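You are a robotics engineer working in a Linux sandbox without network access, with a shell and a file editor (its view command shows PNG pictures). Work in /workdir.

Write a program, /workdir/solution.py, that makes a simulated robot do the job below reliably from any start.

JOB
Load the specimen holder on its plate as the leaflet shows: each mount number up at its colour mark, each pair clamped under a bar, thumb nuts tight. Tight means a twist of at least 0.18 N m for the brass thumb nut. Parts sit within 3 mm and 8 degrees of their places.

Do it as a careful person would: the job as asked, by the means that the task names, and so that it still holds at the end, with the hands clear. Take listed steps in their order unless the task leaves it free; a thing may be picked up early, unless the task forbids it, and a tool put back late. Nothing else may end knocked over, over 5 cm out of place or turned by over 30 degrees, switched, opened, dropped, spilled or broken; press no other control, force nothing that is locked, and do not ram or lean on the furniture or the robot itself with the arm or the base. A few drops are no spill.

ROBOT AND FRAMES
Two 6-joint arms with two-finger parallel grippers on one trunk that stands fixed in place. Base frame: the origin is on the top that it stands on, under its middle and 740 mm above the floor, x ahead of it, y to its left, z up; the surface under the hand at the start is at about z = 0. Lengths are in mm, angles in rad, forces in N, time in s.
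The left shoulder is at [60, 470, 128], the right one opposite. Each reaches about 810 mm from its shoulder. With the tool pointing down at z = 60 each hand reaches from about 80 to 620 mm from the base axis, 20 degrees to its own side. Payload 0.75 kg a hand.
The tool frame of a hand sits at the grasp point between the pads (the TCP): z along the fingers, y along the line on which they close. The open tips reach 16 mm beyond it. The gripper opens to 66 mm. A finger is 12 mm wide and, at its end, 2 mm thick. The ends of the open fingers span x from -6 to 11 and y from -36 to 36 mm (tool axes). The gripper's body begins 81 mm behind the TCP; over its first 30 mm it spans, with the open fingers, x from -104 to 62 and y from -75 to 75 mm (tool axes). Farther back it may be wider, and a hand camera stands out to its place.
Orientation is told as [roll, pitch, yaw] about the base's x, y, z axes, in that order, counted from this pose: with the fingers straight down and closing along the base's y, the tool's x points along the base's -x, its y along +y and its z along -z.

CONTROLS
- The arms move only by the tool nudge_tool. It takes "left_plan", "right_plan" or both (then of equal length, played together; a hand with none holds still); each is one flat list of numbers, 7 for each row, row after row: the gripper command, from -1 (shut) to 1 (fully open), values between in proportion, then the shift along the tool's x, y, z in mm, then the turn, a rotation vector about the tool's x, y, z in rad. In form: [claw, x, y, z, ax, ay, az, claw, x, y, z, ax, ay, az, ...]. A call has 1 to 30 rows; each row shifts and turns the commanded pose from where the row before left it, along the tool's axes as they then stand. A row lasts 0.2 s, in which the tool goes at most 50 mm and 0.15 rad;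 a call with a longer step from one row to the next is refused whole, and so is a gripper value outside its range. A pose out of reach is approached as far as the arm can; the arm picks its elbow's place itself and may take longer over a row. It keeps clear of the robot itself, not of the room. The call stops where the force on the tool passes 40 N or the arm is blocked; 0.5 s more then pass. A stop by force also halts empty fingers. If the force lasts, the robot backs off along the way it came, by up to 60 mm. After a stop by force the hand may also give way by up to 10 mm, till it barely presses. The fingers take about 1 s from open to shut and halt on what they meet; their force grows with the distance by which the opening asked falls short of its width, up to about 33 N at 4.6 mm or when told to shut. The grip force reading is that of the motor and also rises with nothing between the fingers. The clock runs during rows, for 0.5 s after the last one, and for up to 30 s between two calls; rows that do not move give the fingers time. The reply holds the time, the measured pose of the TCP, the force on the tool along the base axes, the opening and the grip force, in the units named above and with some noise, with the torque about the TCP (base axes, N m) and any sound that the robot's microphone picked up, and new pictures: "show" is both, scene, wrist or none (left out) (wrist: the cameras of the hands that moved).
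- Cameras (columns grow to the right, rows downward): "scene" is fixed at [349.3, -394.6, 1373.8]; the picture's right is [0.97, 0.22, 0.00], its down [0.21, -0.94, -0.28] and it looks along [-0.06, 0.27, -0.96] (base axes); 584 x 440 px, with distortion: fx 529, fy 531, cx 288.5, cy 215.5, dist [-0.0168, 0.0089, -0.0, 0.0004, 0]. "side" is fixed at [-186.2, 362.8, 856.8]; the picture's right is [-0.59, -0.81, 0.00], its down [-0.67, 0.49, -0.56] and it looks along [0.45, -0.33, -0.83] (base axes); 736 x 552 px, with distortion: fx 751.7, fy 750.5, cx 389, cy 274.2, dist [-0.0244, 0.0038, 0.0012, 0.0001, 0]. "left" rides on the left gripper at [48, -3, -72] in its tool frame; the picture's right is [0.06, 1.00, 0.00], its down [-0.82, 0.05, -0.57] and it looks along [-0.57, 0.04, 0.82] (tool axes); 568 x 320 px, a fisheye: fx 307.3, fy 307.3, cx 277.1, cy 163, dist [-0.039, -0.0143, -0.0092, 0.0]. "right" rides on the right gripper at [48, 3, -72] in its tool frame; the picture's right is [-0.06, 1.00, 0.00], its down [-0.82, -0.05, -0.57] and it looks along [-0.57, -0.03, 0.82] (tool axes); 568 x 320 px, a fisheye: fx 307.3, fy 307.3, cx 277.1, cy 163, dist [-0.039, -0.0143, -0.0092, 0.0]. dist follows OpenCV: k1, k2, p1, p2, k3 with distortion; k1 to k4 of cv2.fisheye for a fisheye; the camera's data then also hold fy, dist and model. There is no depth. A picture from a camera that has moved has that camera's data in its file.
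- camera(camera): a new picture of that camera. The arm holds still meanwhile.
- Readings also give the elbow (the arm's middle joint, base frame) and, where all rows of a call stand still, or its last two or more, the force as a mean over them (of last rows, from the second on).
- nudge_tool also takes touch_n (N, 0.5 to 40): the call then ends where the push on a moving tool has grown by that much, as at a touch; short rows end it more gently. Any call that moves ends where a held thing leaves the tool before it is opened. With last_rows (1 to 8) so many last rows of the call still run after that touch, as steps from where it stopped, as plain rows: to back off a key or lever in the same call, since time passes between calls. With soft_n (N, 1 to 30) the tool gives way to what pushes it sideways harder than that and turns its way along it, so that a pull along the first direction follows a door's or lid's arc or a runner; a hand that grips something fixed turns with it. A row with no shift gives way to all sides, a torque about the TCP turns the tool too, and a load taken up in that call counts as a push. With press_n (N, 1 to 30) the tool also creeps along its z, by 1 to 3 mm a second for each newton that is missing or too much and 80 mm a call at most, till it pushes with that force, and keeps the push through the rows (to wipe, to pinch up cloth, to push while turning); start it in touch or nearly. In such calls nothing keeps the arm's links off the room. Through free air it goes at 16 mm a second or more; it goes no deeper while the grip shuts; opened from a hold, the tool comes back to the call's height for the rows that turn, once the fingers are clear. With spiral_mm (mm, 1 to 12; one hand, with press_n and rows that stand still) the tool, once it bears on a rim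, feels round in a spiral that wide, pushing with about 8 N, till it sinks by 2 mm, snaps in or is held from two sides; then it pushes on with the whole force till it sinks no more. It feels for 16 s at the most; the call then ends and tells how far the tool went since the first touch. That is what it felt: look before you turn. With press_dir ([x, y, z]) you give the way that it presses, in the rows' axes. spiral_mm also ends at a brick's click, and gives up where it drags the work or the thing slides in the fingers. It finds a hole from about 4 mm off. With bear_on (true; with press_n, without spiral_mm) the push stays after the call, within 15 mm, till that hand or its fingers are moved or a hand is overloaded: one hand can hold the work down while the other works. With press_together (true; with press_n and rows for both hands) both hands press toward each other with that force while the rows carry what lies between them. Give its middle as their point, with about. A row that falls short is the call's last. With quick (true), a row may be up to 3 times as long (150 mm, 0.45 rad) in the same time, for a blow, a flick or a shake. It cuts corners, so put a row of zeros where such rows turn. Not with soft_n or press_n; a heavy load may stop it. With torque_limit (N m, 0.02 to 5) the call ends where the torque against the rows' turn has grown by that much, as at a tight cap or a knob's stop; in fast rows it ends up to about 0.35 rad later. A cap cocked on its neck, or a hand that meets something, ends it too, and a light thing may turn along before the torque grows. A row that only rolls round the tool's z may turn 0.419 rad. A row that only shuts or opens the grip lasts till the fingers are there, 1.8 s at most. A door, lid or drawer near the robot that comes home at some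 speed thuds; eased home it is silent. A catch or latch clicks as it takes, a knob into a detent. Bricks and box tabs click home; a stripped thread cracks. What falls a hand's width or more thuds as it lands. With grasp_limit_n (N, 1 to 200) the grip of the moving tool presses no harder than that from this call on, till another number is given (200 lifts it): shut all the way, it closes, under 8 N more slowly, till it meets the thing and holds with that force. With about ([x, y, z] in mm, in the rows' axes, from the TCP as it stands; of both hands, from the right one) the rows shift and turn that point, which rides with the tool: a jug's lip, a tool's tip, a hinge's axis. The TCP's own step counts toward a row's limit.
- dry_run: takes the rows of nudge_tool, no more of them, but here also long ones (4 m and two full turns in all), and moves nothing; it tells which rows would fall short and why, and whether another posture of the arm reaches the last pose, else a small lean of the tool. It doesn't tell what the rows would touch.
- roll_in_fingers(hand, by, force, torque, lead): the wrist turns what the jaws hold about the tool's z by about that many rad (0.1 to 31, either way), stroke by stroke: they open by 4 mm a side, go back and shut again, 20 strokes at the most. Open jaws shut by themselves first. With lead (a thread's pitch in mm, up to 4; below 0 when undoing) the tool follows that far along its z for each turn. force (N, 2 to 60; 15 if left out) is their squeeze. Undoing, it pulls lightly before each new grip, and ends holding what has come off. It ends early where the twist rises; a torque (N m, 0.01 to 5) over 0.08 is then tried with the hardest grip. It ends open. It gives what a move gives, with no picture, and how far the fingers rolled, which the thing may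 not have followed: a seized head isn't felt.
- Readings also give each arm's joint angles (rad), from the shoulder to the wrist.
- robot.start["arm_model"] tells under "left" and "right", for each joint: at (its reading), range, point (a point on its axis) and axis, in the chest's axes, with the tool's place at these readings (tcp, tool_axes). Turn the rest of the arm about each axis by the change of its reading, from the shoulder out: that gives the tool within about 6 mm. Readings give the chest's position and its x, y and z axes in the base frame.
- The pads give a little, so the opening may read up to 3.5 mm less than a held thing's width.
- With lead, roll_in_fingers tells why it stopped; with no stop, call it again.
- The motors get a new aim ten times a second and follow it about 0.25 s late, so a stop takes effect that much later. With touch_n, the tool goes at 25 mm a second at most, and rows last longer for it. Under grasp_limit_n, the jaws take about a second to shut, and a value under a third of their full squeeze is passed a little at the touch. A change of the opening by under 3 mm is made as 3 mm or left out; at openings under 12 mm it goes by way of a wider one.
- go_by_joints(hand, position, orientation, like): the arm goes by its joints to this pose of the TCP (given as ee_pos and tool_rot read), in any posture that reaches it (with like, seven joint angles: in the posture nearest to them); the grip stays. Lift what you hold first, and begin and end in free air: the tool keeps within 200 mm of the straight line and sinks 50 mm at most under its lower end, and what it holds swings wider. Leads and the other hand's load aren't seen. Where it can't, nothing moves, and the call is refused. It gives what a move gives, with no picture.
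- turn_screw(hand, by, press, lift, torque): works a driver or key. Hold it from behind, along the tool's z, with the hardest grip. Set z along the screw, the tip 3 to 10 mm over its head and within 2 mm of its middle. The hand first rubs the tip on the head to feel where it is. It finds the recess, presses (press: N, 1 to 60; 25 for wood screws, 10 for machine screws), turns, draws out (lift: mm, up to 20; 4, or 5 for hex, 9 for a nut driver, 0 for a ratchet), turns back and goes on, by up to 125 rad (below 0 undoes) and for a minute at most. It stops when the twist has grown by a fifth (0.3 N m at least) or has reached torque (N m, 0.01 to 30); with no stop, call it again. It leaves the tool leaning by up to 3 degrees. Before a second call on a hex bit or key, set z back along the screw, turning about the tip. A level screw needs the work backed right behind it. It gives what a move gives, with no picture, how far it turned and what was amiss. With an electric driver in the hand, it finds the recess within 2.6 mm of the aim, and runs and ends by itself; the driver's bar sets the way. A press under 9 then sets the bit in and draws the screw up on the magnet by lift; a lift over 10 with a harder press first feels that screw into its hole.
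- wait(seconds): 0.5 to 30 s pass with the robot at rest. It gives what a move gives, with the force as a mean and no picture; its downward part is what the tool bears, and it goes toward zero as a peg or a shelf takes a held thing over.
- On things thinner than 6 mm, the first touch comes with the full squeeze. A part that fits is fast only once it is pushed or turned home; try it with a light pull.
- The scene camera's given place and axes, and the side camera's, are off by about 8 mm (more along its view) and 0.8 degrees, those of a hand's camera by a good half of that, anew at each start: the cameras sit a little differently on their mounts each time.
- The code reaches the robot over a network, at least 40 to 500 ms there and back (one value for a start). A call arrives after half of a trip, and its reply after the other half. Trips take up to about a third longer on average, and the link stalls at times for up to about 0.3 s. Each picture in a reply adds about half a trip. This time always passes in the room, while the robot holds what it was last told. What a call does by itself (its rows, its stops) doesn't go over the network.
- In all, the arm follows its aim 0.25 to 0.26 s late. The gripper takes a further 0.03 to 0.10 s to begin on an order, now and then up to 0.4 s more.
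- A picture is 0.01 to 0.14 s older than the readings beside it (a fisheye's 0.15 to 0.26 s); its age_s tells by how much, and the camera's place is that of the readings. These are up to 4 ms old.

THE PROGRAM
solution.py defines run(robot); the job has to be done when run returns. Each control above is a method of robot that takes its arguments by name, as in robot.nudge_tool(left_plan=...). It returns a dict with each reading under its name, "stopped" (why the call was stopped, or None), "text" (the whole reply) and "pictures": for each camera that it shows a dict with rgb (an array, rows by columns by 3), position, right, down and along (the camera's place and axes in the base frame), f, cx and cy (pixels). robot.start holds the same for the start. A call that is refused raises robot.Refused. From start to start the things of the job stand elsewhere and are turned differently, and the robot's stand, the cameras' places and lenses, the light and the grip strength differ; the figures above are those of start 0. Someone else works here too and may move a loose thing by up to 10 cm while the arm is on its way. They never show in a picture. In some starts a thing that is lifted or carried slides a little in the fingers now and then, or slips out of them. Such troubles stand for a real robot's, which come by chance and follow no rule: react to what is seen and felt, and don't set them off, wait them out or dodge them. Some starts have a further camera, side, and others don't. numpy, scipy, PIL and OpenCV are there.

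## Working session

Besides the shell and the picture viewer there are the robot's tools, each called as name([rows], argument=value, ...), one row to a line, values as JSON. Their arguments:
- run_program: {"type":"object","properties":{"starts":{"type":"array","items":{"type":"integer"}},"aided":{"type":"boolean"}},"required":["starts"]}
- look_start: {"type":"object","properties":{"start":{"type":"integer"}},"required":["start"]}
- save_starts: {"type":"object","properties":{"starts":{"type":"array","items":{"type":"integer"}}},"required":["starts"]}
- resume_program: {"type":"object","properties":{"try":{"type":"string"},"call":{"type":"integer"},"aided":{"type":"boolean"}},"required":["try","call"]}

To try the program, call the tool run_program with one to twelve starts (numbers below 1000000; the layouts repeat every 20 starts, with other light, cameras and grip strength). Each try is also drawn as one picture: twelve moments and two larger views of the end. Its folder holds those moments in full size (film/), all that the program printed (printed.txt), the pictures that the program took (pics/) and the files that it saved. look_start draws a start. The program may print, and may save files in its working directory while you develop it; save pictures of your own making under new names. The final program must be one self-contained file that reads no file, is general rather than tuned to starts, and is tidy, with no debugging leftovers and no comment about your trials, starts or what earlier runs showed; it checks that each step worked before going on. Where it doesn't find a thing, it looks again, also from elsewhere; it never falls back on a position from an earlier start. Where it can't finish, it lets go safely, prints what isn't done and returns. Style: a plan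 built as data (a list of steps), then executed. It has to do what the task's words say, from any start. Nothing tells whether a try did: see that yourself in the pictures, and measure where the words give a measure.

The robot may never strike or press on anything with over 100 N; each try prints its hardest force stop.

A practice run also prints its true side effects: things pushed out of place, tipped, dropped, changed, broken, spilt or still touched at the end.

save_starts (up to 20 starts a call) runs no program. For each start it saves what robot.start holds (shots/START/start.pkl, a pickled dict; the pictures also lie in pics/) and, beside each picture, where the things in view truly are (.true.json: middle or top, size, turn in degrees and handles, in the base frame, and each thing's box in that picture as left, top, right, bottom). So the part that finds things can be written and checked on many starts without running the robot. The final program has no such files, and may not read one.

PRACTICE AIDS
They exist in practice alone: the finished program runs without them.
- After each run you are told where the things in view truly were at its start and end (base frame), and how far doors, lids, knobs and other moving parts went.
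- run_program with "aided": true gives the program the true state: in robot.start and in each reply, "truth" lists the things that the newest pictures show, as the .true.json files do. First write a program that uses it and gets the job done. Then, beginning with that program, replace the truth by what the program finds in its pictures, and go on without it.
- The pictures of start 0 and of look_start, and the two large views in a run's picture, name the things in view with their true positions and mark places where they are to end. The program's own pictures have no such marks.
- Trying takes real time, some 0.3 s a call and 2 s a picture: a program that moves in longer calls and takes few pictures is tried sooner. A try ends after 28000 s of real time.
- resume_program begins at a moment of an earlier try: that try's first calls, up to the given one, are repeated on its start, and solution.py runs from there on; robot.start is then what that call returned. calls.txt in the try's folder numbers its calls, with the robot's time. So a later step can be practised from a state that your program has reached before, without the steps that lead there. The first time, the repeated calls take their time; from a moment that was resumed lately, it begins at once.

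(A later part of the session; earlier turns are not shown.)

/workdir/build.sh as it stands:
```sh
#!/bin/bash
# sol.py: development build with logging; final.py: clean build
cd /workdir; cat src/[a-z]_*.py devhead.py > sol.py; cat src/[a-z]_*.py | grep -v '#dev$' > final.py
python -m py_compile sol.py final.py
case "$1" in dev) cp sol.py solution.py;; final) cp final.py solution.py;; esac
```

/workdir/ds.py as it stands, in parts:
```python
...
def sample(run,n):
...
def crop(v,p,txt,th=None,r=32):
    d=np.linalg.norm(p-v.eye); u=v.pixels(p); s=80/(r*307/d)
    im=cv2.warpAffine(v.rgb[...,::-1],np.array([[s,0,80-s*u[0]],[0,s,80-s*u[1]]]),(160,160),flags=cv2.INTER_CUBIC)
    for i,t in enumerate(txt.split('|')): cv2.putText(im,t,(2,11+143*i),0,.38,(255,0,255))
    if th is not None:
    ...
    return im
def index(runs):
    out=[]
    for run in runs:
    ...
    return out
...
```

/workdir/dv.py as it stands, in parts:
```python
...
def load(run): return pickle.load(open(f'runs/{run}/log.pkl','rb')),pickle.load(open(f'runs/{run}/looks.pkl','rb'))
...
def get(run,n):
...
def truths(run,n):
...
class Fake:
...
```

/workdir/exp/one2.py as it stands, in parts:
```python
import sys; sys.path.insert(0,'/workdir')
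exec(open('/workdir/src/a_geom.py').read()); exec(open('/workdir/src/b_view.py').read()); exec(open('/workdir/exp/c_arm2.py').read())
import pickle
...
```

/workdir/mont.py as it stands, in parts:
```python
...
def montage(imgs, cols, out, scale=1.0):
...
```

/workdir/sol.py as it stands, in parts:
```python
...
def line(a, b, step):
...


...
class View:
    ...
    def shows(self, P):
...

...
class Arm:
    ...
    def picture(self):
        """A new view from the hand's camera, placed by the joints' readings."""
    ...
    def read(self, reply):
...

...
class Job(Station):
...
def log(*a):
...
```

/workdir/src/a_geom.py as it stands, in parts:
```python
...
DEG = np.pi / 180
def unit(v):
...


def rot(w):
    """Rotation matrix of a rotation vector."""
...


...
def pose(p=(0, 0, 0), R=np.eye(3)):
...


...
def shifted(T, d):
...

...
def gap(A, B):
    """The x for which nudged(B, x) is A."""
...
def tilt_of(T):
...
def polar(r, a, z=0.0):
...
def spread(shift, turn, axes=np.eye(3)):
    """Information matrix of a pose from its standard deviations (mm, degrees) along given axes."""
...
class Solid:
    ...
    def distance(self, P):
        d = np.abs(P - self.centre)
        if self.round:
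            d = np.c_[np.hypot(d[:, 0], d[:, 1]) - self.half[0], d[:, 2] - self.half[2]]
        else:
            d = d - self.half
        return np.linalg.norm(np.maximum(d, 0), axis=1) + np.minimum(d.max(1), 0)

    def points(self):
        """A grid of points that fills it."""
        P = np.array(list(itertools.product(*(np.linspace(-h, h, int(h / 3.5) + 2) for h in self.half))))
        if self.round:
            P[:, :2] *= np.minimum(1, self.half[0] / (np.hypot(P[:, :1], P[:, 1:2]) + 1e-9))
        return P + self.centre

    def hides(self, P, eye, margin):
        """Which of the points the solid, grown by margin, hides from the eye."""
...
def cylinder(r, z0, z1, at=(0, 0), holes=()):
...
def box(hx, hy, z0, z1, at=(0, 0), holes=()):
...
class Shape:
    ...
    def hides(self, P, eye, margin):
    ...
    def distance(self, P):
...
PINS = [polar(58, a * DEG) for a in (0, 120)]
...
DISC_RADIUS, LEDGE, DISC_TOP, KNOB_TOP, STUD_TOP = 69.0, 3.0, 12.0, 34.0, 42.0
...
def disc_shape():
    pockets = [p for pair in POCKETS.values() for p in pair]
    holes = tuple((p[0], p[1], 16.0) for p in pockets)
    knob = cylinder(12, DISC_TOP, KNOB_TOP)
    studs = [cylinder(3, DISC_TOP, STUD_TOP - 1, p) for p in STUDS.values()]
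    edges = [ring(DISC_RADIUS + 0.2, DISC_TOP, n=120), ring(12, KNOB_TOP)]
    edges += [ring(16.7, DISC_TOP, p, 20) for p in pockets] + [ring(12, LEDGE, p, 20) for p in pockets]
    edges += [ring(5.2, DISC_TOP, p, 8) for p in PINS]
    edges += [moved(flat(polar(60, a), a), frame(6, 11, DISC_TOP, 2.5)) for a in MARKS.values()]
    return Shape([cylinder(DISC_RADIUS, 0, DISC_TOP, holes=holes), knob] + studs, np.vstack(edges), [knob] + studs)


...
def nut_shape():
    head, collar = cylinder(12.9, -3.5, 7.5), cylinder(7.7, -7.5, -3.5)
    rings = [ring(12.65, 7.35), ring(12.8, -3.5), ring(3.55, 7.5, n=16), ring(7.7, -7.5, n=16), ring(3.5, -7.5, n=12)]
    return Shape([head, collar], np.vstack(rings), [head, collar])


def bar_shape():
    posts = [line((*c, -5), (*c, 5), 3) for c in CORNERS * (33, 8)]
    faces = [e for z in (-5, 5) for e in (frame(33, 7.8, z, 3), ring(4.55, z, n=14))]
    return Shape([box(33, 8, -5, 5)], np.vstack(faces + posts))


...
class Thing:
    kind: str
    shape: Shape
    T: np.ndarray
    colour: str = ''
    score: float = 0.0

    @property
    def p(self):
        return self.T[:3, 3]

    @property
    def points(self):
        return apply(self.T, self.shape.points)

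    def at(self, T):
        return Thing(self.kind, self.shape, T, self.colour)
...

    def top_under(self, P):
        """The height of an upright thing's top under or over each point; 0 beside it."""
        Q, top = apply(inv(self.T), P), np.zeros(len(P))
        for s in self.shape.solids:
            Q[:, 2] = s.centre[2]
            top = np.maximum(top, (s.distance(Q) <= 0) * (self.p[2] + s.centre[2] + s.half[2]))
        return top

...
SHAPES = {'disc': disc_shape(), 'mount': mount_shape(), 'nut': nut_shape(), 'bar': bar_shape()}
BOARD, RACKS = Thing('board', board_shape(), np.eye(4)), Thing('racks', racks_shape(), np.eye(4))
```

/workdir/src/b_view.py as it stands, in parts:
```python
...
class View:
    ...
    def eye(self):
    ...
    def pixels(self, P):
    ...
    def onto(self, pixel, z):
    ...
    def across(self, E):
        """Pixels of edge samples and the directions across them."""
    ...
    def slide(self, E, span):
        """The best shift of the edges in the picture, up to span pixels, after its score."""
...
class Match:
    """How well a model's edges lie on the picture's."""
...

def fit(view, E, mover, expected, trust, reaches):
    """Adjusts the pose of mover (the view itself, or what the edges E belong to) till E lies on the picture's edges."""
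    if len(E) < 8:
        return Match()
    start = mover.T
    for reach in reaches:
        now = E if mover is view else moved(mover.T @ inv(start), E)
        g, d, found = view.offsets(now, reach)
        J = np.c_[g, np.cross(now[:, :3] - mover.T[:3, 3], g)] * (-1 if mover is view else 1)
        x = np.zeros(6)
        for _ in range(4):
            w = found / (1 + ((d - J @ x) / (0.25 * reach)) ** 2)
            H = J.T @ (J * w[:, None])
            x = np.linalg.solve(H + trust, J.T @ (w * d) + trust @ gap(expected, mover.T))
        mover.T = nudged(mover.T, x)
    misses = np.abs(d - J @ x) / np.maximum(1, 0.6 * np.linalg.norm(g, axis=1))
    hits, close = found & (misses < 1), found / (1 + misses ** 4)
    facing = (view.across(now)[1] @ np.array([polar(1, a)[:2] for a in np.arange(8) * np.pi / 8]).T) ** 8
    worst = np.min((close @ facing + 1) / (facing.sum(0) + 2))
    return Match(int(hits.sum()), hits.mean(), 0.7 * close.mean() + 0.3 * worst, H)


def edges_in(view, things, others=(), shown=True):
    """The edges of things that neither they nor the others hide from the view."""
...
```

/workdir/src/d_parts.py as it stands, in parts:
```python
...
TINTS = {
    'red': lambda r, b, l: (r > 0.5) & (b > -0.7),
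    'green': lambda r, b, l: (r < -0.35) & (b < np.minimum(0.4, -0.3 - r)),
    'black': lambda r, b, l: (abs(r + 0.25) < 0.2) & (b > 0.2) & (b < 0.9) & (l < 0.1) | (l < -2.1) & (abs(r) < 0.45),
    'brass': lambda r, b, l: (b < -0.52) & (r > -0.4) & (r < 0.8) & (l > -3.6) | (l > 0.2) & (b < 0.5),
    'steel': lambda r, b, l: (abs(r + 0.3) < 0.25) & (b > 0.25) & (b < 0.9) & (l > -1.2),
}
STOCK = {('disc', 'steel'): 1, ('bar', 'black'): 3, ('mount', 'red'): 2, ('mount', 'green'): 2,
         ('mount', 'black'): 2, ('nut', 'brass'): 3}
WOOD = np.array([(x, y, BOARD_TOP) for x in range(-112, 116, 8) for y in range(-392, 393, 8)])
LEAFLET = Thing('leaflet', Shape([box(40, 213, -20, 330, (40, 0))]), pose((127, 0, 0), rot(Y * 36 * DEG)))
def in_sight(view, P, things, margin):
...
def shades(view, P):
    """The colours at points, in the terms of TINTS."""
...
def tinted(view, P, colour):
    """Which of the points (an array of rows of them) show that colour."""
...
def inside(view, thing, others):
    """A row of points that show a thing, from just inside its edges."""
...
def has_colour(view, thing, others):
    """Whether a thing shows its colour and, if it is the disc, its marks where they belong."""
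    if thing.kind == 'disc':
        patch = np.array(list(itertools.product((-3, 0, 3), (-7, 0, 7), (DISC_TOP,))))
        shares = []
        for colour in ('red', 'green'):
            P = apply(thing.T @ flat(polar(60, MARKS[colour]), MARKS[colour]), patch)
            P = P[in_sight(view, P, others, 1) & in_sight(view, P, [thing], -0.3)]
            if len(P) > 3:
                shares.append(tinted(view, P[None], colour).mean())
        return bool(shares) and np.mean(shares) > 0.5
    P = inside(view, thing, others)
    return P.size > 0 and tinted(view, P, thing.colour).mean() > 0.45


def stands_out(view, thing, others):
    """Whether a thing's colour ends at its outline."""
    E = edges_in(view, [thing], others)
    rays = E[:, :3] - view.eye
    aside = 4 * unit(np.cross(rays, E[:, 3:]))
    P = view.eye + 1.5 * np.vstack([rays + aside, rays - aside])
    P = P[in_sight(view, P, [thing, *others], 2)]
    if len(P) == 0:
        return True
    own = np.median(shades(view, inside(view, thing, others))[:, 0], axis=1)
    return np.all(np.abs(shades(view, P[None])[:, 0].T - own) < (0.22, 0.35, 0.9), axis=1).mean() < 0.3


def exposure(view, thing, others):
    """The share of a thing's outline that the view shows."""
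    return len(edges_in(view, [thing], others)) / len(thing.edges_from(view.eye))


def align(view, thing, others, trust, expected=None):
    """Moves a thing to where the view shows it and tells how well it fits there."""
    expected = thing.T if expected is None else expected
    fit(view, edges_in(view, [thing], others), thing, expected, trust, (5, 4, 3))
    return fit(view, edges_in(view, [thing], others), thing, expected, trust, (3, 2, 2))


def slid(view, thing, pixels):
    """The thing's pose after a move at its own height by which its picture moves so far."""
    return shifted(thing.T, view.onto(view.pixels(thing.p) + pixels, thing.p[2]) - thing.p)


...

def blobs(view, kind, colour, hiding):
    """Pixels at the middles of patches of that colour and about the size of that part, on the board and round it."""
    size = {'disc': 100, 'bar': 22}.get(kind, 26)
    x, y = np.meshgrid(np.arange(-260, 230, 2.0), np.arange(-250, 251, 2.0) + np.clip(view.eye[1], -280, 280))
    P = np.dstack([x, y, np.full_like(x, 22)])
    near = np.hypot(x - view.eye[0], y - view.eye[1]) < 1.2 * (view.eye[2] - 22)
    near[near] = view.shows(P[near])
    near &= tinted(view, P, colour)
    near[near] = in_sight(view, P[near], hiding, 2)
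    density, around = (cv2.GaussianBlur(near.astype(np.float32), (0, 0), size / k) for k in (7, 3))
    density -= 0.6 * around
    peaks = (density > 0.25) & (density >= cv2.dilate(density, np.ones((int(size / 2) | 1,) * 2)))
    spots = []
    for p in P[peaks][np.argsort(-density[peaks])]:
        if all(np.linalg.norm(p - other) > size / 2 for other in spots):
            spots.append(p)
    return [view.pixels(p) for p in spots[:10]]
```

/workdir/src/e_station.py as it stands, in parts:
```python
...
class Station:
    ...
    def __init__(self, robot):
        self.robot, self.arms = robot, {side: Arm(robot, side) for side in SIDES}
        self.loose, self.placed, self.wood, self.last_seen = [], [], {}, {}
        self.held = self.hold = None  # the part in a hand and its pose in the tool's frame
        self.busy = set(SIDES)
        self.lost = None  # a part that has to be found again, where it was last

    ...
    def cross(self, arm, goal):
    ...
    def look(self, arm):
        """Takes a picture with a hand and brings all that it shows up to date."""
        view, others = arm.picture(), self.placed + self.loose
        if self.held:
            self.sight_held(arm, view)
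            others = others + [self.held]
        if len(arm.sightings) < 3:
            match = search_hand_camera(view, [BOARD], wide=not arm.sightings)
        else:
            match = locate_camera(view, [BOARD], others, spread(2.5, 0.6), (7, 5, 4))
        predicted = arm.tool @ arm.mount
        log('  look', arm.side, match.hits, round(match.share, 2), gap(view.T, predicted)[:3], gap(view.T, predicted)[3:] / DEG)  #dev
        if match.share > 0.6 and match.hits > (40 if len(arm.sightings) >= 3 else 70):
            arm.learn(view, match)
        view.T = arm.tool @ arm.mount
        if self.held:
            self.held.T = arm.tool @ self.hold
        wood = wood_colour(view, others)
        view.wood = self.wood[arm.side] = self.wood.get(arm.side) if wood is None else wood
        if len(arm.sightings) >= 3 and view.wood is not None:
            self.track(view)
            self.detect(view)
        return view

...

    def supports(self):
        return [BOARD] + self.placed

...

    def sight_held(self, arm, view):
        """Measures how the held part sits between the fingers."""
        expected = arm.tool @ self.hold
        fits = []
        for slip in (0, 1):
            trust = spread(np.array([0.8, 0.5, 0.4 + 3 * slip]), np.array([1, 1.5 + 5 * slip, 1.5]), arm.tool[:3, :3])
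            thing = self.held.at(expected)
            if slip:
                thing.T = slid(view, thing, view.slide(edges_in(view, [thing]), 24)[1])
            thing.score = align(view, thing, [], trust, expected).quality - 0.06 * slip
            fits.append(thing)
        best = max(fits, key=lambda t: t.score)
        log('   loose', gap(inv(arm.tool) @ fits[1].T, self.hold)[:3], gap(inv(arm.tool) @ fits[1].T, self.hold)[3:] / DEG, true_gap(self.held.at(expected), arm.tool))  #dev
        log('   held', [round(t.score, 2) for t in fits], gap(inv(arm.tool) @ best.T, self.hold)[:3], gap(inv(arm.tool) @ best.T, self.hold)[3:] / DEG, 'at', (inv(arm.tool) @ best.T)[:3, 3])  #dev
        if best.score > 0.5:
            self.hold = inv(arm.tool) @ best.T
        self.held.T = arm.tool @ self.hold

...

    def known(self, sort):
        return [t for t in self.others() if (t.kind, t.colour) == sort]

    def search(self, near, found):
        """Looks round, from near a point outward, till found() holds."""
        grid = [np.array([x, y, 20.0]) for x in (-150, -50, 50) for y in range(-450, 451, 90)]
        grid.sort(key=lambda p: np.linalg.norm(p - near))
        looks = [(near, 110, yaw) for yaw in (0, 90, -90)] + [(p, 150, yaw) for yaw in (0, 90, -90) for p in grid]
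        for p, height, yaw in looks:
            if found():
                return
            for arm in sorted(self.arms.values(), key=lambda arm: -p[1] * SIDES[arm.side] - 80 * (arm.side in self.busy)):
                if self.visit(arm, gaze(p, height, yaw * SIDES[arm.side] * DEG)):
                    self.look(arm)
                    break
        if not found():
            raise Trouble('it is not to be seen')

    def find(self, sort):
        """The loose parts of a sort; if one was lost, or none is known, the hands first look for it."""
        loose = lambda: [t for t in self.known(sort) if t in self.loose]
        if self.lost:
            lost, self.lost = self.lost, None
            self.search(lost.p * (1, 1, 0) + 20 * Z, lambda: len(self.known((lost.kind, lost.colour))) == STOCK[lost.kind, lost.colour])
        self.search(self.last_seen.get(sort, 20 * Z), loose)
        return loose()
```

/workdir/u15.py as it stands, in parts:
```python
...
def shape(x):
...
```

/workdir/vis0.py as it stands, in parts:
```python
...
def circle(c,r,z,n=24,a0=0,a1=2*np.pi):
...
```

```bash
cd /workdir && python - <<'E'
p='src/a_geom.py'; s=open(p).read()
s=s.replace('''        return np.linalg.norm(np.maximum(d, 0), axis=1) + np.minimum(d.max(1), 0)
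''','''        outer = np.linalg.norm(np.maximum(d, 0), axis=1) + np.minimum(d.max(1), 0)
        return np.max([outer] + [r - np.hypot(P[:, 0] - x, P[:, 1] - y) for x, y, r in self.holes], axis=0)
''')
s=s.replace('''        return P + self.centre

''','''        return (P + self.centre)[self.distance(P + self.centre) < 0.01]

''')
s=s.replace('''    holes = tuple((p[0], p[1], 16.0) for p in pockets)
''','''    bores = tuple((p[0], p[1], 5.0) for p in PINS)
    body = [cylinder(DISC_RADIUS, 0, DISC_TOP, holes=bores + tuple((p[0], p[1], 16.0) for p in pockets)),
            cylinder(DISC_RADIUS, 0, LEDGE, holes=bores)]
''')
s=s.replace("Shape([cylinder(DISC_RADIUS, 0, DISC_TOP, holes=holes), knob] + studs,","Shape(body + [knob] + studs,")
s=s.replace('''    head, collar = cylinder(12.9, -3.5, 7.5), cylinder(7.7, -7.5, -3.5)''','''    bore = ((0, 0, 3.5),)
    head, collar = cylinder(12.9, -3.5, 7.5, holes=bore), cylinder(7.7, -7.5, -3.5, holes=bore)''')
s=s.replace("Shape([box(33, 8, -5, 5)], np.vstack(faces + posts))","Shape([box(33, 8, -5, 5, holes=((0, 0, 4.5),))], np.vstack(faces + posts))")
s=s.replace('''    score: float = 0.0

    @property
    def p(self):''','''    score: float = 0.0  # how well it fitted when it was last seen
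    doubted: bool = False

    @property
    def sort(self):
        return self.kind, self.colour

    @property
    def p(self):''')
open(p,'w').write(s)

p='src/b_view.py'; s=open(p).read()
s=s.replace('''def fit(view, E, mover, expected, trust, reaches):
    """Adjusts the pose of mover (the view itself, or what the edges E belong to) till E lies on the picture's edges."""''','''def fit(view, E, mover, expected, trust, reaches, faint=False):
    """Adjusts the pose of mover (the view itself, or what the edges E belong to) till E lies on the picture's edges.

    Samples that are marked as faint take little from the quality when they are not found.
    """''')
s=s.replace('''    facing = (view.across(now)[1] @ np.array([polar(1, a)[:2] for a in np.arange(8) * np.pi / 8]).T) ** 8
    worst = np.min((close @ facing + 1) / (facing.sum(0) + 2))
    return Match(int(hits.sum()), hits.mean(), 0.7 * close.mean() + 0.3 * worst, H)''','''    weight = np.where(faint, 0.35, np.ones(len(E)))
    facing = (view.across(now)[1] @ np.array([polar(1, a)[:2] for a in np.arange(8) * np.pi / 8]).T) ** 8
    worst = np.min((weight * close @ facing + 1) / (weight @ facing + 2))
    return Match(int(hits.sum()), hits.mean(), 0.7 * np.average(close, weights=weight) + 0.3 * worst, H)''')
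open(p,'w').write(s)

p='src/d_parts.py'; s=open(p).read()
s=s.replace("""(l > -3.6) | (l > 0.2) & (b < 0.5),
""","""(l > -3.6),
    'gleam': lambda r, b, l: (l > 0.2) & (b < 0.5),
""")
s=s.replace('''    return P.size > 0 and tinted(view, P, thing.colour).mean() > 0.45
''','''    if P.size == 0:
        return False
    own = tinted(view, P, thing.colour)
    return own.mean() > 0.1 and (own | tinted(view, P, 'gleam') & (thing.colour == 'brass')).mean() > 0.45
''')
a=s.index('def stands_out'); b=s.index('def exposure')
s=s[:a]+'''def beside(view, E, mm):
    """Far points on the lines of sight that pass edge samples at that distance, on either side."""
    rays = E[:, :3] - view.eye
    aside = mm * unit(np.cross(rays, E[:, 3:]))
    return view.eye + 1.5 * np.vstack([rays + aside, rays - aside])


def stands_out(view, thing, others):
    """Whether a thing's colour ends at its outline."""
    P = beside(view, edges_in(view, [thing], others), 4)
    P = P[in_sight(view, P, [thing, *others], 2)]
    if len(P) == 0:
        return True
    own = np.median(shades(view, inside(view, thing, others))[:, 0], axis=1)
    return np.all(np.abs(shades(view, P[None])[:, 0].T - own) < (0.22, 0.35, 0.9), axis=1).mean() < 0.3


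'''+s[b:]
a=s.index('def align('); b=s.index('def slid(')
s=s[:a]+'''def align(view, thing, others, trust, expected=None, reaches=(5, 4, 3)):
    """Moves a thing to where the view shows it and tells how well it fits there."""
    expected = thing.T if expected is None else expected
    fit(view, edges_in(view, [thing], others), thing, expected, trust, reaches)
    E, faint = edges_in(view, [thing], others), False
    if thing.colour == 'black':  # its edges hardly show against itself or other black things
        dark = [t for t in (thing, *others) if t.colour == 'black']
        faint = np.any([t.hides(beside(view, E, 1), view.eye, 0) for t in dark], axis=0).reshape(2, -1).all(0)
    return fit(view, E, thing, expected, trust, (3, 2, 2), faint)


'''+s[b:]
a=s.index('def top_under('); b=s.index('def blobs(')
s=s[:a]+'''class Relief:
    """The heights of upright things on a grid over the bench; low and high allow for a cell of doubt sideways."""
    CELL, SIZE = 2.0, np.array([300, 560])
    GRID = np.dstack([CELL * (np.moveaxis(np.indices(SIZE), 0, -1) - SIZE / 2), np.zeros(SIZE)])

    def __init__(self, things, under=None):
        self.top = np.zeros(self.SIZE) if under is None else under.top.copy()
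        for thing in things:
            (x0, y0), (x1, y1) = np.transpose(self.cells(thing.p + np.outer((-1, 1), [thing.shape.radius + 4] * 3)))
            top = self.top[x0:x1, y0:y1]
            top[:] = np.maximum(top, thing.top_under(self.GRID[x0:x1, y0:y1].reshape(-1, 3)).reshape(top.shape))
        self.low, self.high = cv2.erode(self.top, np.ones((3, 3))), cv2.dilate(self.top, np.ones((3, 3)))

    def cells(self, P):
        return tuple(np.moveaxis(np.clip(np.round(P[..., :2] / self.CELL + self.SIZE / 2), 0, self.SIZE - 1).astype(int), -1, 0))

    def clearance(self, P):
        """How far a set of points (or each of several sets) is above the ground."""
        return np.min(P[..., 2] - self.low[self.cells(P)], axis=-1)

    def carries(self, P, centre, within):
        """Whether a set of points (or each of several sets) touches the ground on all sides of its centre."""
        touching = P[..., 2] - self.high[self.cells(P)] < within
        outward = (P - centre[..., None, :]) @ np.array([polar(1, a) for a in np.arange(8) * np.pi / 4]).T
        return np.all(np.any(touching[..., None] & (outward > -1), axis=-2), axis=-1)


BARE = Relief([BOARD, RACKS])


def squared(thing):
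    """The thing's pose, turned the short way onto a side on which it can lie."""
    up = thing.T[2, :3]
    sides = {'disc': [Z], 'bar': [Z, -Z, Y, -Y]}.get(thing.kind, [Z, -Z, unit(up * (1, 1, 0))])
    side = thing.T[:3, :3] @ max(sides, key=lambda side: side @ up)
    return pose(thing.p, rot(unit(np.cross(side, Z)) * np.arccos(min(1, side[2]))) @ thing.T[:3, :3])


def lies_flat(thing):
    return np.linalg.norm(gap(squared(thing), thing.T)) < 2.5 * DEG


FLAT = spread(np.array([6, 6, 0.25]), np.array([0.05, 0.05, 10]))
TILTED, FREE = spread(np.array([6, 6, 0.7]), 10), spread(np.array([6, 6, 5]), 10)


def rest_flat(view, thing, ground, others):
    """The fits of a thing that lies squarely on each level along the line of sight that would carry it."""
    thing = thing.at(squared(thing))
    body, pixel = thing.points - thing.p, view.pixels(thing.p)
    centres = np.array([view.onto(pixel, z - body[:, 2].min()) for z in range(0, 76, 3)])
    fits = []
    for level in np.unique(ground.low[ground.cells(centres[:, None] + body)].max(1)):
        there = thing.at(pose(view.onto(pixel, level - body[:, 2].min()), thing.T[:3, :3]))
        if ground.clearance(there.points) > -1 and ground.carries(there.points, there.p, 1.5):
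            there.score = align(view, there, others, FLAT).quality
            fits += [there] * bool(ground.carries(there.points, there.p, 1.5))
    return fits


def rest_tilted(view, thing, ground, others):
    """The fit of a thing at its tilt, moved along the line of sight till the ground carries it, if it can."""
    shifts = np.array(sorted(range(-14, 15), key=abs))[:, None] * unit(thing.p - view.eye)
    P = thing.points + shifts[:, None]
    carried = (ground.clearance(P) > -0.5) & ground.carries(P, thing.p + shifts, 2)
    thing = thing.at(shifted(thing.T, shifts[carried.argmax()]))
    thing.score = align(view, thing, others, TILTED).quality - (0.08 if carried.any() else 0.22)
    return thing


def rested(view, thing, ground, others):
    """A loose thing fitted to the view so that it rests on something, with the score of that fit."""
    fits = rest_flat(view, thing, ground, others) if lies_flat(thing) else []
    if not any(t.score > 0.82 for t in fits):
        free = thing.at(max(fits, key=lambda t: t.score, default=thing).T)
        align(view, free, others, FREE, reaches=(9, 7, 5, 4, 3) if thing.kind == 'disc' else (5, 4, 3))
        if np.linalg.norm(gap(squared(free), free.T)) < 15 * DEG:
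            fits += rest_flat(view, free, ground, others)
        fits.append(rest_tilted(view, free, ground, others))
    return max(fits, key=lambda t: t.score)


def is_real(view, thing, ground, others, leniency=0.0):
    """Whether a fitted thing is more than a chance likeness."""
    return (thing.score + leniency > (0.68 if thing.colour == 'black' else 0.55)
            and has_colour(view, thing, others) and stands_out(view, thing, others)
            and min(ground.clearance(thing.points), *(t.distance(thing.points).min() for t in [LEAFLET, *others])) > -3.5)


def postures(kind):
    """The ways in which a part may lie, roughly: the usual ones, then the others."""
    def turned(step, tilts, axis=Y, period=360):
        return [rot(Z * a * DEG) @ rot(axis * t * DEG) for t in tilts for a in range(0, period, step)]
    return {'disc': [turned(6, [0])],
            'bar': [turned(10, [0], period=180), turned(10, [90], X, 180) + turned(12, [20, 40]) + turned(12, [40], X)],
            'mount': [[np.eye(3)], turned(30, [25, 55]) + turned(20, [90], period=180)],
            'nut': [[np.eye(3)], turned(30, [30, 60, 120, 150]) + turned(20, [90]) + [rot(Y * np.pi)]]}[kind]


def recognise(view, kind, colour, pixel, ground, others):
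    """The part of that sort which the view shows near the pixel, or None."""
    found = []
    for rank, turns in enumerate(postures(kind)):
        tried = []
        for R in turns:
            thing = Thing(kind, SHAPES[kind], pose(view.onto(pixel, 25), R), colour)
            for _ in range(2):
                thing.T = pose(view.onto(pixel, thing.p[2] - 0.7 * ground.clearance(thing.points)), R)
            span = int(4 + 0.55 * thing.shape.radius * view.f[0] / np.linalg.norm(thing.p - view.eye))
            E = edges_in(view, [thing])
            if len(E) > 25:
                score, shift = view.slide(E, min(span, 44))
                tried.append((score / len(E) ** 0.5, thing.at(slid(view, thing, shift))))
        for _, thing in sorted(tried, key=lambda t: -t[0])[:3 + 5 * rank]:
            thing = rested(view, thing, ground, others)
            whole = exposure(view, thing, []) > (0.7 if lies_flat(thing) or kind == 'disc' else 0.85)
            if whole and exposure(view, thing, others) > 0.5 and is_real(view, thing, ground, others):
                found.append(thing)
        if any(thing.score > 0.78 for thing in found):
            break
    return max(found, key=lambda thing: thing.score, default=None)


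'''+s[b:]
s=s.replace('''    near &= tinted(view, P, colour)
    near[near] = in_sight(view, P[near], hiding, 2)
''','''    own = tinted(view, P, colour)
    if colour == 'brass':
        own |= tinted(view, P, 'gleam') & (cv2.dilate((own & near).astype(np.uint8), np.ones((13, 13))) > 0)
    near &= own
    near[near] = in_sight(view, P[near], hiding, 2)
''')
open(p,'w').write(s)

p='src/e_station.py'; s=open(p).read()
a=s.index('    def supports(self)'); b=s.index('    def sight_held')
s=s[:a]+'''    def known(self, sort):
        return [t for t in self.others() if t.sort == sort]

    def ground(self):
        return Relief(self.placed, BARE)

    def track(self, view, ground):
        """Refits the loose parts in view, and forgets those that are no longer there."""
        self.in_view = []
        for thing in list(self.loose):
            others = self.others(thing)
            shown = exposure(view, thing, others)
            if np.linalg.norm(thing.p - view.eye) > 260 or shown < (0.35 if thing.kind == 'disc' else 0.6):
                continue
            fitted = rested(view, thing, ground, others)
            real = is_real(view, fitted, ground, others, 0.08)
            if not (real and fitted.score > 0.7) and has_colour(view, thing, others):
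                anew = recognise(view, *thing.sort, view.pixels(thing.p), ground, others)
                if anew and (not real or anew.score > fitted.score + 0.04):
                    fitted, real = anew, True
            if real:
                thing.T, thing.score = fitted.T, fitted.score
                self.in_view.append(thing)
            elif shown > 0.75 and not (has_colour(view, thing, others) and thing.score > 0.7):
                log('   forget', thing.kind, thing.colour, thing.p, round(fitted.score, 2))  #dev
                self.forget(thing)
            else:
                thing.score -= 0.06

    def forget(self, thing):
        self.loose.remove(thing)
        self.last_seen[thing.sort] = thing.p

    def detect(self, view, ground):
        """Looks for parts of the sorts of which not all are surely known."""
        for sort, count in STOCK.items():
            if sum(t not in self.loose or t.score > 0.72 and not t.doubted for t in self.known(sort)) >= count:
                continue
            alike = [t for t in self.others() if t.colour == sort[1]]
            for pixel in blobs(view, *sort, [LEAFLET] + alike):
                if not any(t.hides(view.onto(pixel, 0)[None], view.eye, 0)[0] for t in self.loose if t.colour == sort[1]):
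                    thing = recognise(view, *sort, pixel, ground, self.others())
                    if thing:
                        log('   found', *sort, thing.p, round(tilt_of(thing.T) / DEG), round(thing.score, 2))  #dev
                        self.loose.append(thing)
                        self.in_view.append(thing)
            for thing in sorted(self.known(sort), key=lambda t: (t in self.loose, t.doubted, -t.score))[count:]:
                self.loose.remove(thing)

'''+s[b:]
s=s.replace('''            self.track(view)
            self.detect(view)
''','''            ground = self.ground()
            self.track(view, ground)
            self.detect(view, ground)
''')
s=s.replace('''    def known(self, sort):
        return [t for t in self.others() if (t.kind, t.colour) == sort]

''','')
s=s.replace("        self.lost = None ","        self.in_view = []  # the loose parts that the last look showed\n        self.lost = None ")
open(p,'w').write(s)
E
./build.sh
cat > r1.py <<'E'
"""From-scratch recognition over the regression set: r1.py STEP [filter]"""
from ds import *
from multiprocessing import Pool
def one(key):
    run,n=key; v=sample(run,n); job=Job(Fake(load(run)[0][0][2])); job.placed=v.placed; job.held=v.held[0] if v.held else None
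    t0=time.time(); job.detect(v,job.ground()); dt=time.time()-t0; bad=[]; st=[]
    tag=f'{run[1:3]}s{run[9:]}/{v.n}'
    for th in job.loose:
        c=[t for t in v.true if t.sort==th.sort and np.linalg.norm(t.p-th.p)<16]
        if not c: bad.append(('FP',crop(v,th.p,f'FP {th.kind} {th.colour} {th.score:.2f} t{tilt_of(th.T)/DEG:.0f}|{tag} {th.p[:2].round()}',th,th.shape.radius*1.5))); continue
        t=c[0]; t.got=1; tilt=tilt_of(th.T)/DEG
        e=np.r_[th.p-t.p,min(abs(tilt-t.tilt),abs(180-tilt-t.tilt) if th.kind in('bar','mount') else 999),th.score]; st.append((th.kind+' '+th.colour+('T' if t.tilt>3 else ''),e))
        if np.linalg.norm(e[:3])>7 or abs(e[3])>10: bad.append(('ERR',crop(v,th.p,f'{e[:4].round()} {th.score:.2f}|{tag}',th,th.shape.radius*1.5)))
    for t in v.true:
        if not hasattr(t,'got') and exposure(v,t,[])>.9 and exposure(v,t,job.others()+[x for x in v.true if x is not t and not hasattr(x,'got')])>.8 and np.hypot(*(t.p-v.eye)[:2])<1.0*(v.eye[2]-26) and np.linalg.norm(t.p-v.eye)<260:
            bad.append(('MISS',crop(v,t.p,f'MISS {t.kind} t{t.tilt}|{tag}',None,t.shape.radius*1.5)))
    return st,bad,dt
if __name__=='__main__':
    I=pickle.load(open('index.pkl','rb'))
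    if len(sys.argv)>2: I=[k for k in I if eval(sys.argv[2],{'run':k[0],'n':k[1]})]
    I=I[::int(sys.argv[1])]
    with Pool(2) as P: R=P.map(one,I,4)
    S={}
    for st,_,_ in R:
        for k,e in st: S.setdefault(k,[]).append(e)
    for k,e in sorted(S.items()): print(k,len(e),np.median(e,0),np.std(e,0),np.percentile(np.array(e)[:,4],[0,10,25]))
    bad=sorted((b for r in R for b in r[1]),key=lambda b:b[0]); print(len(I),'looks',Counter(b[0] for b in bad),'time',np.mean([r[2] for r in R]),max(r[2] for r in R))
    if bad: montage([b[1] for b in bad[:48]],8,'v/m.png')
E
time python r1.py 7
```

```text
bar black 54 [0.14 0.05 0.01 0.   0.82] [0.4  0.3  0.04 0.   0.05] [0.72 0.75 0.8 ]
disc steel 13 [-0.17  0.51  0.36  0.01  0.83] [0.13 0.3  0.1  0.   0.05] [0.77 0.77 0.8 ]
disc steelT 4 [-4.15  1.07  0.71  0.26  0.65] [0.35 0.25 0.42 0.16 0.01] [0.63 0.63 0.64]
mount black 48 [ 0.12  0.1  -0.02  0.    0.92] [0.47 0.57 0.03 0.   0.03] [0.75 0.88 0.91]
mount green 35 [ 0.05 -0.1  -0.02  0.    0.92] [0.54 0.52 0.02 0.   0.02] [0.86 0.9  0.91]
mount red 27 [-0.15  0.18 -0.01  0.    0.92] [0.43 0.53 0.03 0.   0.02] [0.86 0.89 0.91]
mount redT 1 [0.57 0.5  0.02 0.66 0.83] [0. 0. 0. 0. 0.] [0.83 0.83 0.83]
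nut brass 29 [ 0.02 -0.12 -0.49  0.    0.82] [ 2.22  0.45  1.08 16.4   0.05] [0.69 0.78 0.8 ]
nut brassT 2 [ 0.   -0.07  0.17  1.45  0.81] [0.33 0.14 0.34 1.06 0.04] [0.77 0.78 0.79]
189 looks Counter({'FP': 13, 'MISS': 3, 'ERR': 1}) time 2.733843170145832 7.236524820327759
real	4m26.539s
user	8m27.794s
sys	0m2.339s
```

View /workdir/v/m.png

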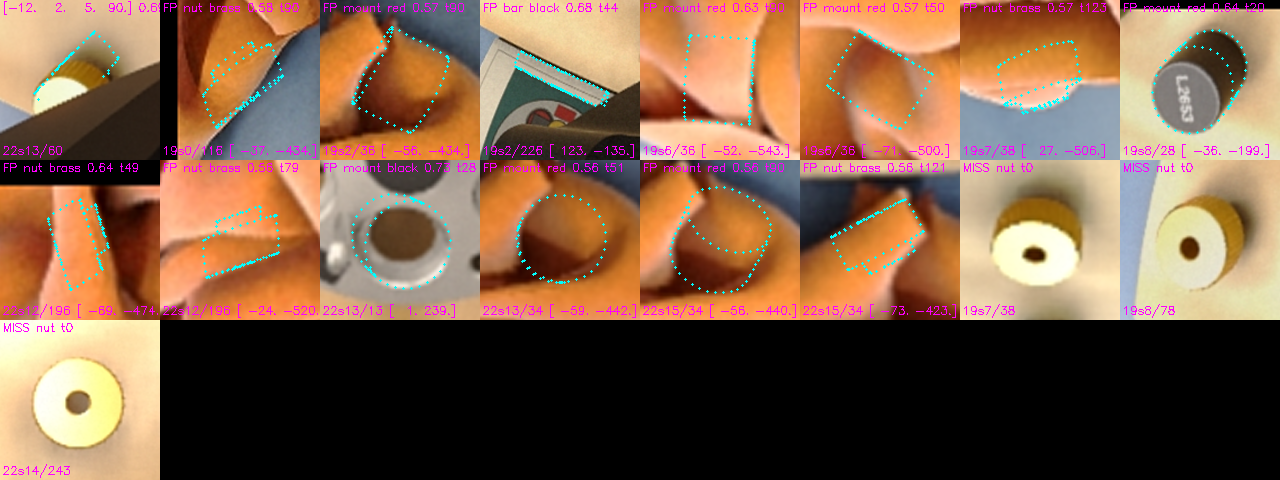

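```bash
cd /workdir && cat > t4.py <<'E'
from ds import *
I=pickle.load(open('index.pkl','rb')); S={}
for run,n in I[::2]:
    v=sample(run,n)
    for t in v.loose+v.placed:
        o=[x for x in v.loose+v.placed+v.held if x is not t]
        if t.kind in('mount','bar') and t.score>0.8 and np.linalg.norm(t.p-v.eye)<260 and exposure(v,t,o)>0.7 and any(nm for nm,c,_,_ in truths(run,v.n) if np.linalg.norm(c-t.p)<4):
            s=shades(v,inside(v,t,o))[:,0]; r,b,l=s
            S.setdefault((t.sort,t in v.placed),[]).append([*np.percentile(r,[30,70]),*np.percentile(b,[30,70]),*np.percentile(l,[30,70])]+[TINTS[c](*s).mean() for c in('red','green','black')])
for k,A in sorted(S.items()): print(k,len(A)); print(np.percentile(A,[0,3,50,97,100],axis=0))
E
time python t4.py
```

```text
(('bar', 'black'), False) 105
[[-0.42 -0.38  0.28  0.49 -3.6  -3.02  0.    0.    0.84]
 [-0.4  -0.37  0.36  0.51 -3.33 -2.89  0.    0.    0.87]
 [-0.34 -0.24  0.52  0.61 -2.33 -0.99  0.    0.    1.  ]
 [-0.25 -0.13  0.69  0.75 -1.48 -0.36  0.    0.    1.  ]
 [-0.15 -0.05  0.76  0.79 -1.27 -0.27  0.    0.    1.  ]]
(('bar', 'black'), True) 39
[[-0.41 -0.39  0.55  0.58 -2.65 -2.13  0.    0.    0.93]
 [-0.41 -0.39  0.56  0.59 -2.36 -1.88  0.    0.    0.95]
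 [-0.37 -0.35  0.64  0.67 -1.84 -1.18  0.    0.    1.  ]
 [-0.23 -0.21  0.72  0.75 -0.83 -0.67  0.    0.    1.  ]
 [-0.23 -0.2   0.73  0.75 -0.82 -0.61  0.    0.    1.  ]]
(('mount', 'black'), False) 111
[[-0.36 -0.32 -0.29  0.43 -3.58 -2.67  0.    0.    0.52]
 [-0.33 -0.3  -0.22  0.46 -3.54 -2.41  0.    0.    0.9 ]
 [-0.29  0.09  0.05  0.55 -2.83 -1.6   0.    0.    1.  ]
 [-0.19  0.28  0.58  0.64 -1.11 -0.83  0.    0.    1.  ]
 [-0.09  0.46  0.6   0.69 -0.89 -0.56  0.23  0.    1.  ]]
(('mount', 'black'), True) 41
[[-0.38 -0.35  0.48  0.49 -3.68 -3.44  0.    0.    0.93]
 [-0.37 -0.34  0.48  0.5  -3.12 -3.    0.    0.    0.94]
 [-0.33 -0.3   0.57  0.59 -2.32 -1.84  0.    0.    1.  ]
 [-0.2  -0.19  0.67  0.7  -1.24 -1.07  0.    0.    1.  ]
 [-0.19 -0.18  0.68  0.71 -1.14 -0.98  0.    0.    1.  ]]
(('mount', 'green'), False) 58
[[-1.87 -1.67 -0.85 -0.44 -3.2  -2.22  0.    0.8   0.  ]
 [-1.79 -1.57 -0.85 -0.41 -2.87 -1.83  0.    0.81  0.  ]
 [-1.34 -1.05 -0.21 -0.04 -1.51 -1.09  0.    0.95  0.09]
 [-0.88 -0.57  0.14  0.2  -1.   -0.59  0.    1.    0.23]
 [-0.77 -0.42  0.16  0.27 -0.74 -0.42  0.    1.    0.32]]
(('mount', 'green'), True) 55
[[-2.13 -2.04 -0.58 -0.54 -3.38 -2.4   0.    0.47  0.  ]
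 [-2.02 -1.92 -0.53 -0.46 -2.97 -2.11  0.    0.61  0.  ]
 [-1.28 -1.09 -0.06  0.09 -1.46 -1.23  0.    0.93  0.  ]
 [-0.9  -0.42  0.17  0.42 -0.79 -0.72  0.    1.    0.37]
 [-0.69 -0.16  0.21  0.67 -0.66 -0.62  0.    1.    0.5 ]]
(('mount', 'red'), False) 56
[[ 0.74  0.88 -0.37  0.27 -2.71 -2.05  0.89  0.    0.  ]
 [ 0.82  0.92 -0.29  0.29 -2.66 -1.83  0.97  0.    0.  ]
 [ 1.15  1.32  0.29  0.41 -1.39 -0.86  1.    0.    0.  ]
 [ 1.66  2.08  0.47  0.52 -0.66 -0.54  1.    0.    0.  ]
 [ 1.95  2.18  0.49  0.53 -0.61 -0.36  1.    0.    0.  ]]
(('mount', 'red'), True) 77
[[-0.31  0.87  0.28  0.31 -3.25 -2.66  0.41  0.    0.  ]
 [-0.1   0.98  0.29  0.32 -2.92 -2.29  0.45  0.    0.  ]
 [ 1.57  1.76  0.42  0.47 -2.04 -1.71  0.96  0.    0.  ]
 [ 2.02  2.27  0.53  0.59 -0.91 -0.67  1.    0.    0.35]
 [ 2.09  2.32  0.57  0.64 -0.63 -0.59  1.    0.    0.49]]
real	0m14.840s
user	0m13.862s
sys	0m0.693s
```

```bash
cd /workdir && python - <<'E'
p='src/d_parts.py'; s=open(p).read()
s=s.replace("(r > 0.5) & (b > -0.7)","(r > 0.62) & (b > -0.6)")
s=s.replace('''(l > -3.6),
    'gleam': lambda r, b, l: (l > 0.2) & (b < 0.5),
''','''(l > -3.6) | (l > 0.2) & (b < 0.5),
''')
s=s.replace('''    own = tinted(view, P, thing.colour)
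    return own.mean() > 0.1 and (own | tinted(view, P, 'gleam') & (thing.colour == 'brass')).mean() > 0.45
''','''    only_gleam = thing.colour == 'brass' and np.percentile(shades(view, P)[1], 15) > 0.1  # as white paper does too
    return tinted(view, P, thing.colour).mean() > 0.4 and not only_gleam
''')
s=s.replace('''    own = tinted(view, P, colour)
    if colour == 'brass':
        own |= tinted(view, P, 'gleam') & (cv2.dilate((own & near).astype(np.uint8), np.ones((13, 13))) > 0)
    near &= own
''','''    near &= tinted(view, P, colour)
''')
s=s.replace('''    return (thing.score + leniency > (0.68 if thing.colour == 'black' else 0.55)
            and has_colour(view, thing, others) and stands_out(view, thing, others)
            and min(ground.clearance(thing.points), *(t.distance(thing.points).min() for t in [LEAFLET, *others])) > -3.5)
''','''    return (thing.score + leniency > LIKENESS[thing.kind] and has_colour(view, thing, others)
            and stands_out(view, thing, others)
            and min(ground.clearance(thing.points), LEAFLET.distance(thing.points).min()) > -3.5)
''')
s=s.replace("WOOD = np","LIKENESS = {'disc': 0.57, 'mount': 0.72, 'bar': 0.7, 'nut': 0.67}  # the least score of a true find\nWOOD = np",1)
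s=s.replace("def recognise(view, kind, colour, pixel, ground, others):","def recognise(view, kind, colour, pixel, ground, others, leniency):")
s=s.replace("> 0.5 and is_real(view, thing, ground, others):","> 0.5 and is_real(view, thing, ground, others, leniency):")
s=s.replace("def is_real(view, thing, ground, others, leniency=0.0):","def is_real(view, thing, ground, others, leniency):")
s=s.replace("if any(thing.score > 0.78 for thing in found):","if any(thing.score > LIKENESS[kind] + 0.1 for thing in found):")
open(p,'w').write(s)

p='src/e_station.py'; s=open(p).read()
a=s.index('    def track(self'); b=s.index('    def sight_held')
s=s[:a]+'''    def track(self, view, ground):
        """Refits the loose parts in view, and forgets those that are no longer there."""
        for thing in list(self.loose):
            others = self.others(thing)
            shown = exposure(view, thing, others)
            if np.linalg.norm(thing.p - view.eye) > 260 or shown < (0.35 if thing.kind == 'disc' else 0.6):
                continue
            fitted, coloured = rested(view, thing, ground, others), has_colour(view, thing, others)
            real = is_real(view, fitted, ground, others, self.leniency + 0.08)
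            if coloured and not (real and is_sure(fitted)):
                anew = recognise(view, *thing.sort, view.pixels(thing.p), ground, others, self.leniency)
                if anew and (not real or anew.score > fitted.score + 0.04):
                    fitted, real = anew, True
            if real:
                thing.T, thing.score = fitted.T, fitted.score
                self.in_view.append(thing)
            elif shown > 0.75 and not (coloured and is_sure(thing)):
                log('   forget', thing.kind, thing.colour, thing.p, round(fitted.score, 2))  #dev
                self.forget(thing)
            else:
                thing.score -= 0.06

    def forget(self, thing):
        self.loose.remove(thing)
        self.last_seen[thing.sort] = thing.p

    def detect(self, view, ground):
        """Looks for parts of the sorts of which not all are surely known."""
        for sort, count in STOCK.items():
            if sum(t not in self.loose or is_sure(t) for t in self.known(sort)) >= count:
                continue
            explained = lambda: [t for t in self.others() if t.colour == sort[1] and (t not in self.loose or t in self.in_view)]
            for pixel in blobs(view, *sort, [LEAFLET] + explained()):
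                if not any(t.hides(view.onto(pixel, 0)[None], view.eye, 0)[0] for t in explained() if t in self.loose):
                    sure = [t for t in self.others() if t not in self.loose or t in self.in_view and is_sure(t)]
                    self.note(recognise(view, *sort, pixel, ground, sure, self.leniency))
            for thing in sorted(self.known(sort), key=lambda t: (t in self.loose, t.doubted, -t.score))[count:]:
                self.loose.remove(thing)

    def note(self, thing):
        """Takes in a new find, in the place of any poorer ones that it overlaps."""
        merit = lambda t: np.inf if t not in self.loose + [thing] else t.score - LIKENESS[t.kind] + (t.kind == 'disc')
        rivals = [t for t in self.others() if thing and t.distance(thing.points).min() < -3.5]
        if thing and all(merit(t) < merit(thing) for t in rivals):
            log('   found', *thing.sort, thing.p, round(tilt_of(thing.T) / DEG), round(thing.score, 2))  #dev
            self.loose = [t for t in self.loose if t not in rivals] + [thing]
            self.in_view.append(thing)

'''+s[b:]
s=s.replace('''            ground = self.ground()
''','''            ground = Relief(self.placed, BARE)
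''').replace('''    def ground(self):
        return Relief(self.placed, BARE)

''','')
s=s.replace('''        view, others = arm.picture(), self.placed + self.loose
''','''        view, others, self.in_view = arm.picture(), self.placed + self.loose, []
''')
s=s.replace("        self.lost = None ","        self.leniency = 0.0  # toward poor likenesses; it grows when a search is in vain\n        self.lost = None ")
open(p,'w').write(s)

p='src/d_parts.py'; s=open(p).read()
s=s.replace('''def postures(kind):''','''def is_sure(thing):
    return thing.score > LIKENESS[thing.kind] + 0.05 and not thing.doubted


def postures(kind):''')
open(p,'w').write(s)
E
sed -i 's/job.detect(v,job.ground())/job.detect(v,Relief(job.placed,BARE))/' r1.py; ./build.sh; time python r1.py 6
```

```text
bar black 73 [0.06 0.23 0.01 0.   0.83] [0.35 0.32 0.03 0.   0.06] [0.71 0.73 0.77]
disc steel 13 [-0.2   0.02  0.39  0.01  0.85] [0.18 0.37 0.15 0.   0.05] [0.74 0.79 0.83]
disc steelT 6 [-3.97  1.06  0.4   0.25  0.69] [0.17 0.44 0.18 0.14 0.04] [0.65 0.67 0.69]
mount black 51 [ 0.2   0.16 -0.02  0.    0.91] [0.5  0.54 0.03 0.   0.03] [0.82 0.86 0.89]
mount green 40 [-0.17  0.06 -0.01  0.    0.92] [0.55 0.47 0.02 0.   0.04] [0.74 0.88 0.9 ]
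mount red 32 [-0.2   0.12 -0.01  0.    0.92] [ 0.48  0.69  0.65 15.66  0.04] [0.73 0.9  0.91]
nut brass 42 [-0.05  0.01 -0.5   0.    0.82] [0.55 0.37 0.26 0.85 0.04] [0.73 0.78 0.8 ]
221 looks Counter({'MISS': 7, 'FP': 2, 'ERR': 1}) time 3.585096427218407 8.941287755966187
real	6m41.299s
user	12m57.412s
sys	0m2.870s
```

View /workdir/v/m.png

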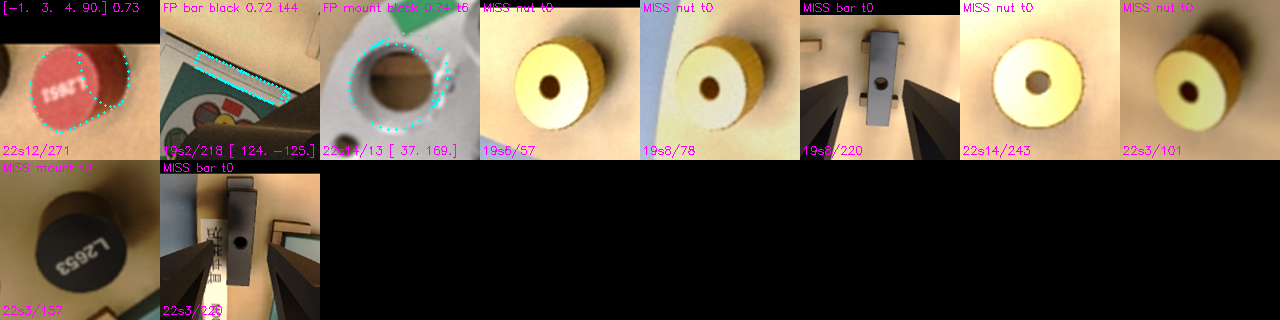

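```bash
cd /workdir && cat > r2.py <<'E'
from ds import *
def why(run,n,kind):
    v=sample(run,n); g=Relief(v.placed,BARE); others=v.placed+v.held
    for t in v.true:
        if t.kind==kind and exposure(v,t,[])>.8 and np.linalg.norm(t.p-v.eye)<260:
            B=blobs(v,*t.sort,[LEAFLET]+[x for x in others if x.colour==t.colour]); d=[round(np.linalg.norm(v.onto(u,t.p[2])-t.p)) for u in B]
            f=rested(v,t,g,others); th=recognise(v,*t.sort,v.pixels(t.p),g,others,0)
            print(run,n,t.p,t.tilt,'blobs',d,'direct %.2f'%f.score,round(tilt_of(f.T)/DEG),has_colour(v,f,others),round(tinted(v,inside(v,f,others),f.colour).mean(),2),stands_out(v,f,others),'rec',th and round(th.score,2))
if __name__=='__main__':
  for a in sys.argv[1:]:
    r,n,k=a.split('/'); why('0'+r.replace('s','_start'),int(n),k)
E
python r2.py 19s6/57/nut 19s8/78/nut 19s8/220/bar 22s14/243/nut 22s3/101/nut 22s3/157/mount 22s3/220/bar 19s7/38/nut
```

```text
019_start6 57 [  87. -316.   20.] 0 blobs [40, 31] direct 0.86 0 True 0.65 True rec 0.85
019_start8 78 [  78. -372.   20.] 0 blobs [42, 6] direct 0.83 0 True 0.51 False rec None
019_start8 220 [ 55. 335.  25.] 0 blobs [22, 23] direct 0.85 0 True 1.0 True rec 0.85
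022_start14 243 [   0. -330.   20.] 0 blobs [53] direct 0.88 0 False 0.35 True rec None
022_start3 101 [  16. -358.   20.] 0 blobs [104, 38, 27, 23, 130, 106] direct 0.82 0 True 0.69 True rec 0.82
022_start3 101 [  89. -413.   13.] 90 blobs [151, 60, 91, 67, 196, 194] direct 0.39 9 True 0.75 True rec None
022_start3 157 [  46. -122.   23.] 0 blobs [3, 108, 93, 77] direct 0.68 0 True 1.0 True rec None
022_start3 220 [-110.   83.   17.] 0 blobs [17, 31, 53] direct 0.32 0 True 0.97 True rec None
022_start3 220 [-109.   76.   27.] 0 blobs [27, 18, 50] direct 0.53 6 True 0.88 True rec None
019_start7 38 [  11. -363.   20.] 0 blobs [108, 48, 42, 147, 80, 176, 165, 2, 118, 107] direct 0.84 0 True 0.82 False rec None
```

```bash
cd /workdir && cat > t4.py <<'E'
from ds import *
I=pickle.load(open('index.pkl','rb')); S={'top':[],'wood':[],'label':[]}
for run,n in I[::2]:
    v=sample(run,n); o=v.loose+v.placed+v.held
    for t in v.true:
        if t.kind=='nut' and t.tilt==0 and np.linalg.norm(t.p-v.eye)<260 and exposure(v,t,[])>0.9:
            S['top'].append(shades(v,(t.p+np.array([polar(8.5,a,7) for a in np.arange(12)*.52]))[None])[:,0].T)
    P=WOOD[::7]; P=P[(np.abs(P[:,:2]).max(1)>92)&(np.linalg.norm(P-v.eye,axis=1)<230)]; P=P[in_sight(v,P,o+v.true+[RACKS],5)&in_sight(v,P,[BOARD],-.3)]
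    if len(P): S['wood'].append(shades(v,P[None])[:,0].T)
    P=np.array([(x,y,12.) for x in (-130,-122) for y in range(-60,61,15)]); P=P[v.shows(P)&(np.linalg.norm(P-v.eye,axis=1)<230)]
    if len(P): S['label'].append(shades(v,P[None])[:,0].T)
im=np.full((420,1260,3),255,np.uint8)
for k,col in (('wood',(120,160,200)),('label',(200,100,0)),('top',(0,0,220))):
    A=np.vstack(S[k]); print(k,len(A))
    for r,b,l in A[np.random.default_rng(0).permutation(len(A))[:4000]]:
        cv2.circle(im,(int(210+r*300),int(110-b*130)),1,col,-1); cv2.circle(im,(int(700+l*130),int(110-b*130)),1,col,-1); cv2.circle(im,(int(1050+r*300),int(160-l*130)),1,col,-1)
for x in(210,700,1050): cv2.line(im,(x,0),(x,420),(0,0,0))
cv2.line(im,(0,110),(840,110),(0,0,0)); cv2.line(im,(850,160),(1260,160),(0,0,0))
cv2.imwrite('v/m.png',im); pickle.dump({k:np.vstack(a) for k,a in S.items()},open('brass.pkl','wb'))
E
python t4.py
```

```text
wood 10367
label 1749
top 1116
```

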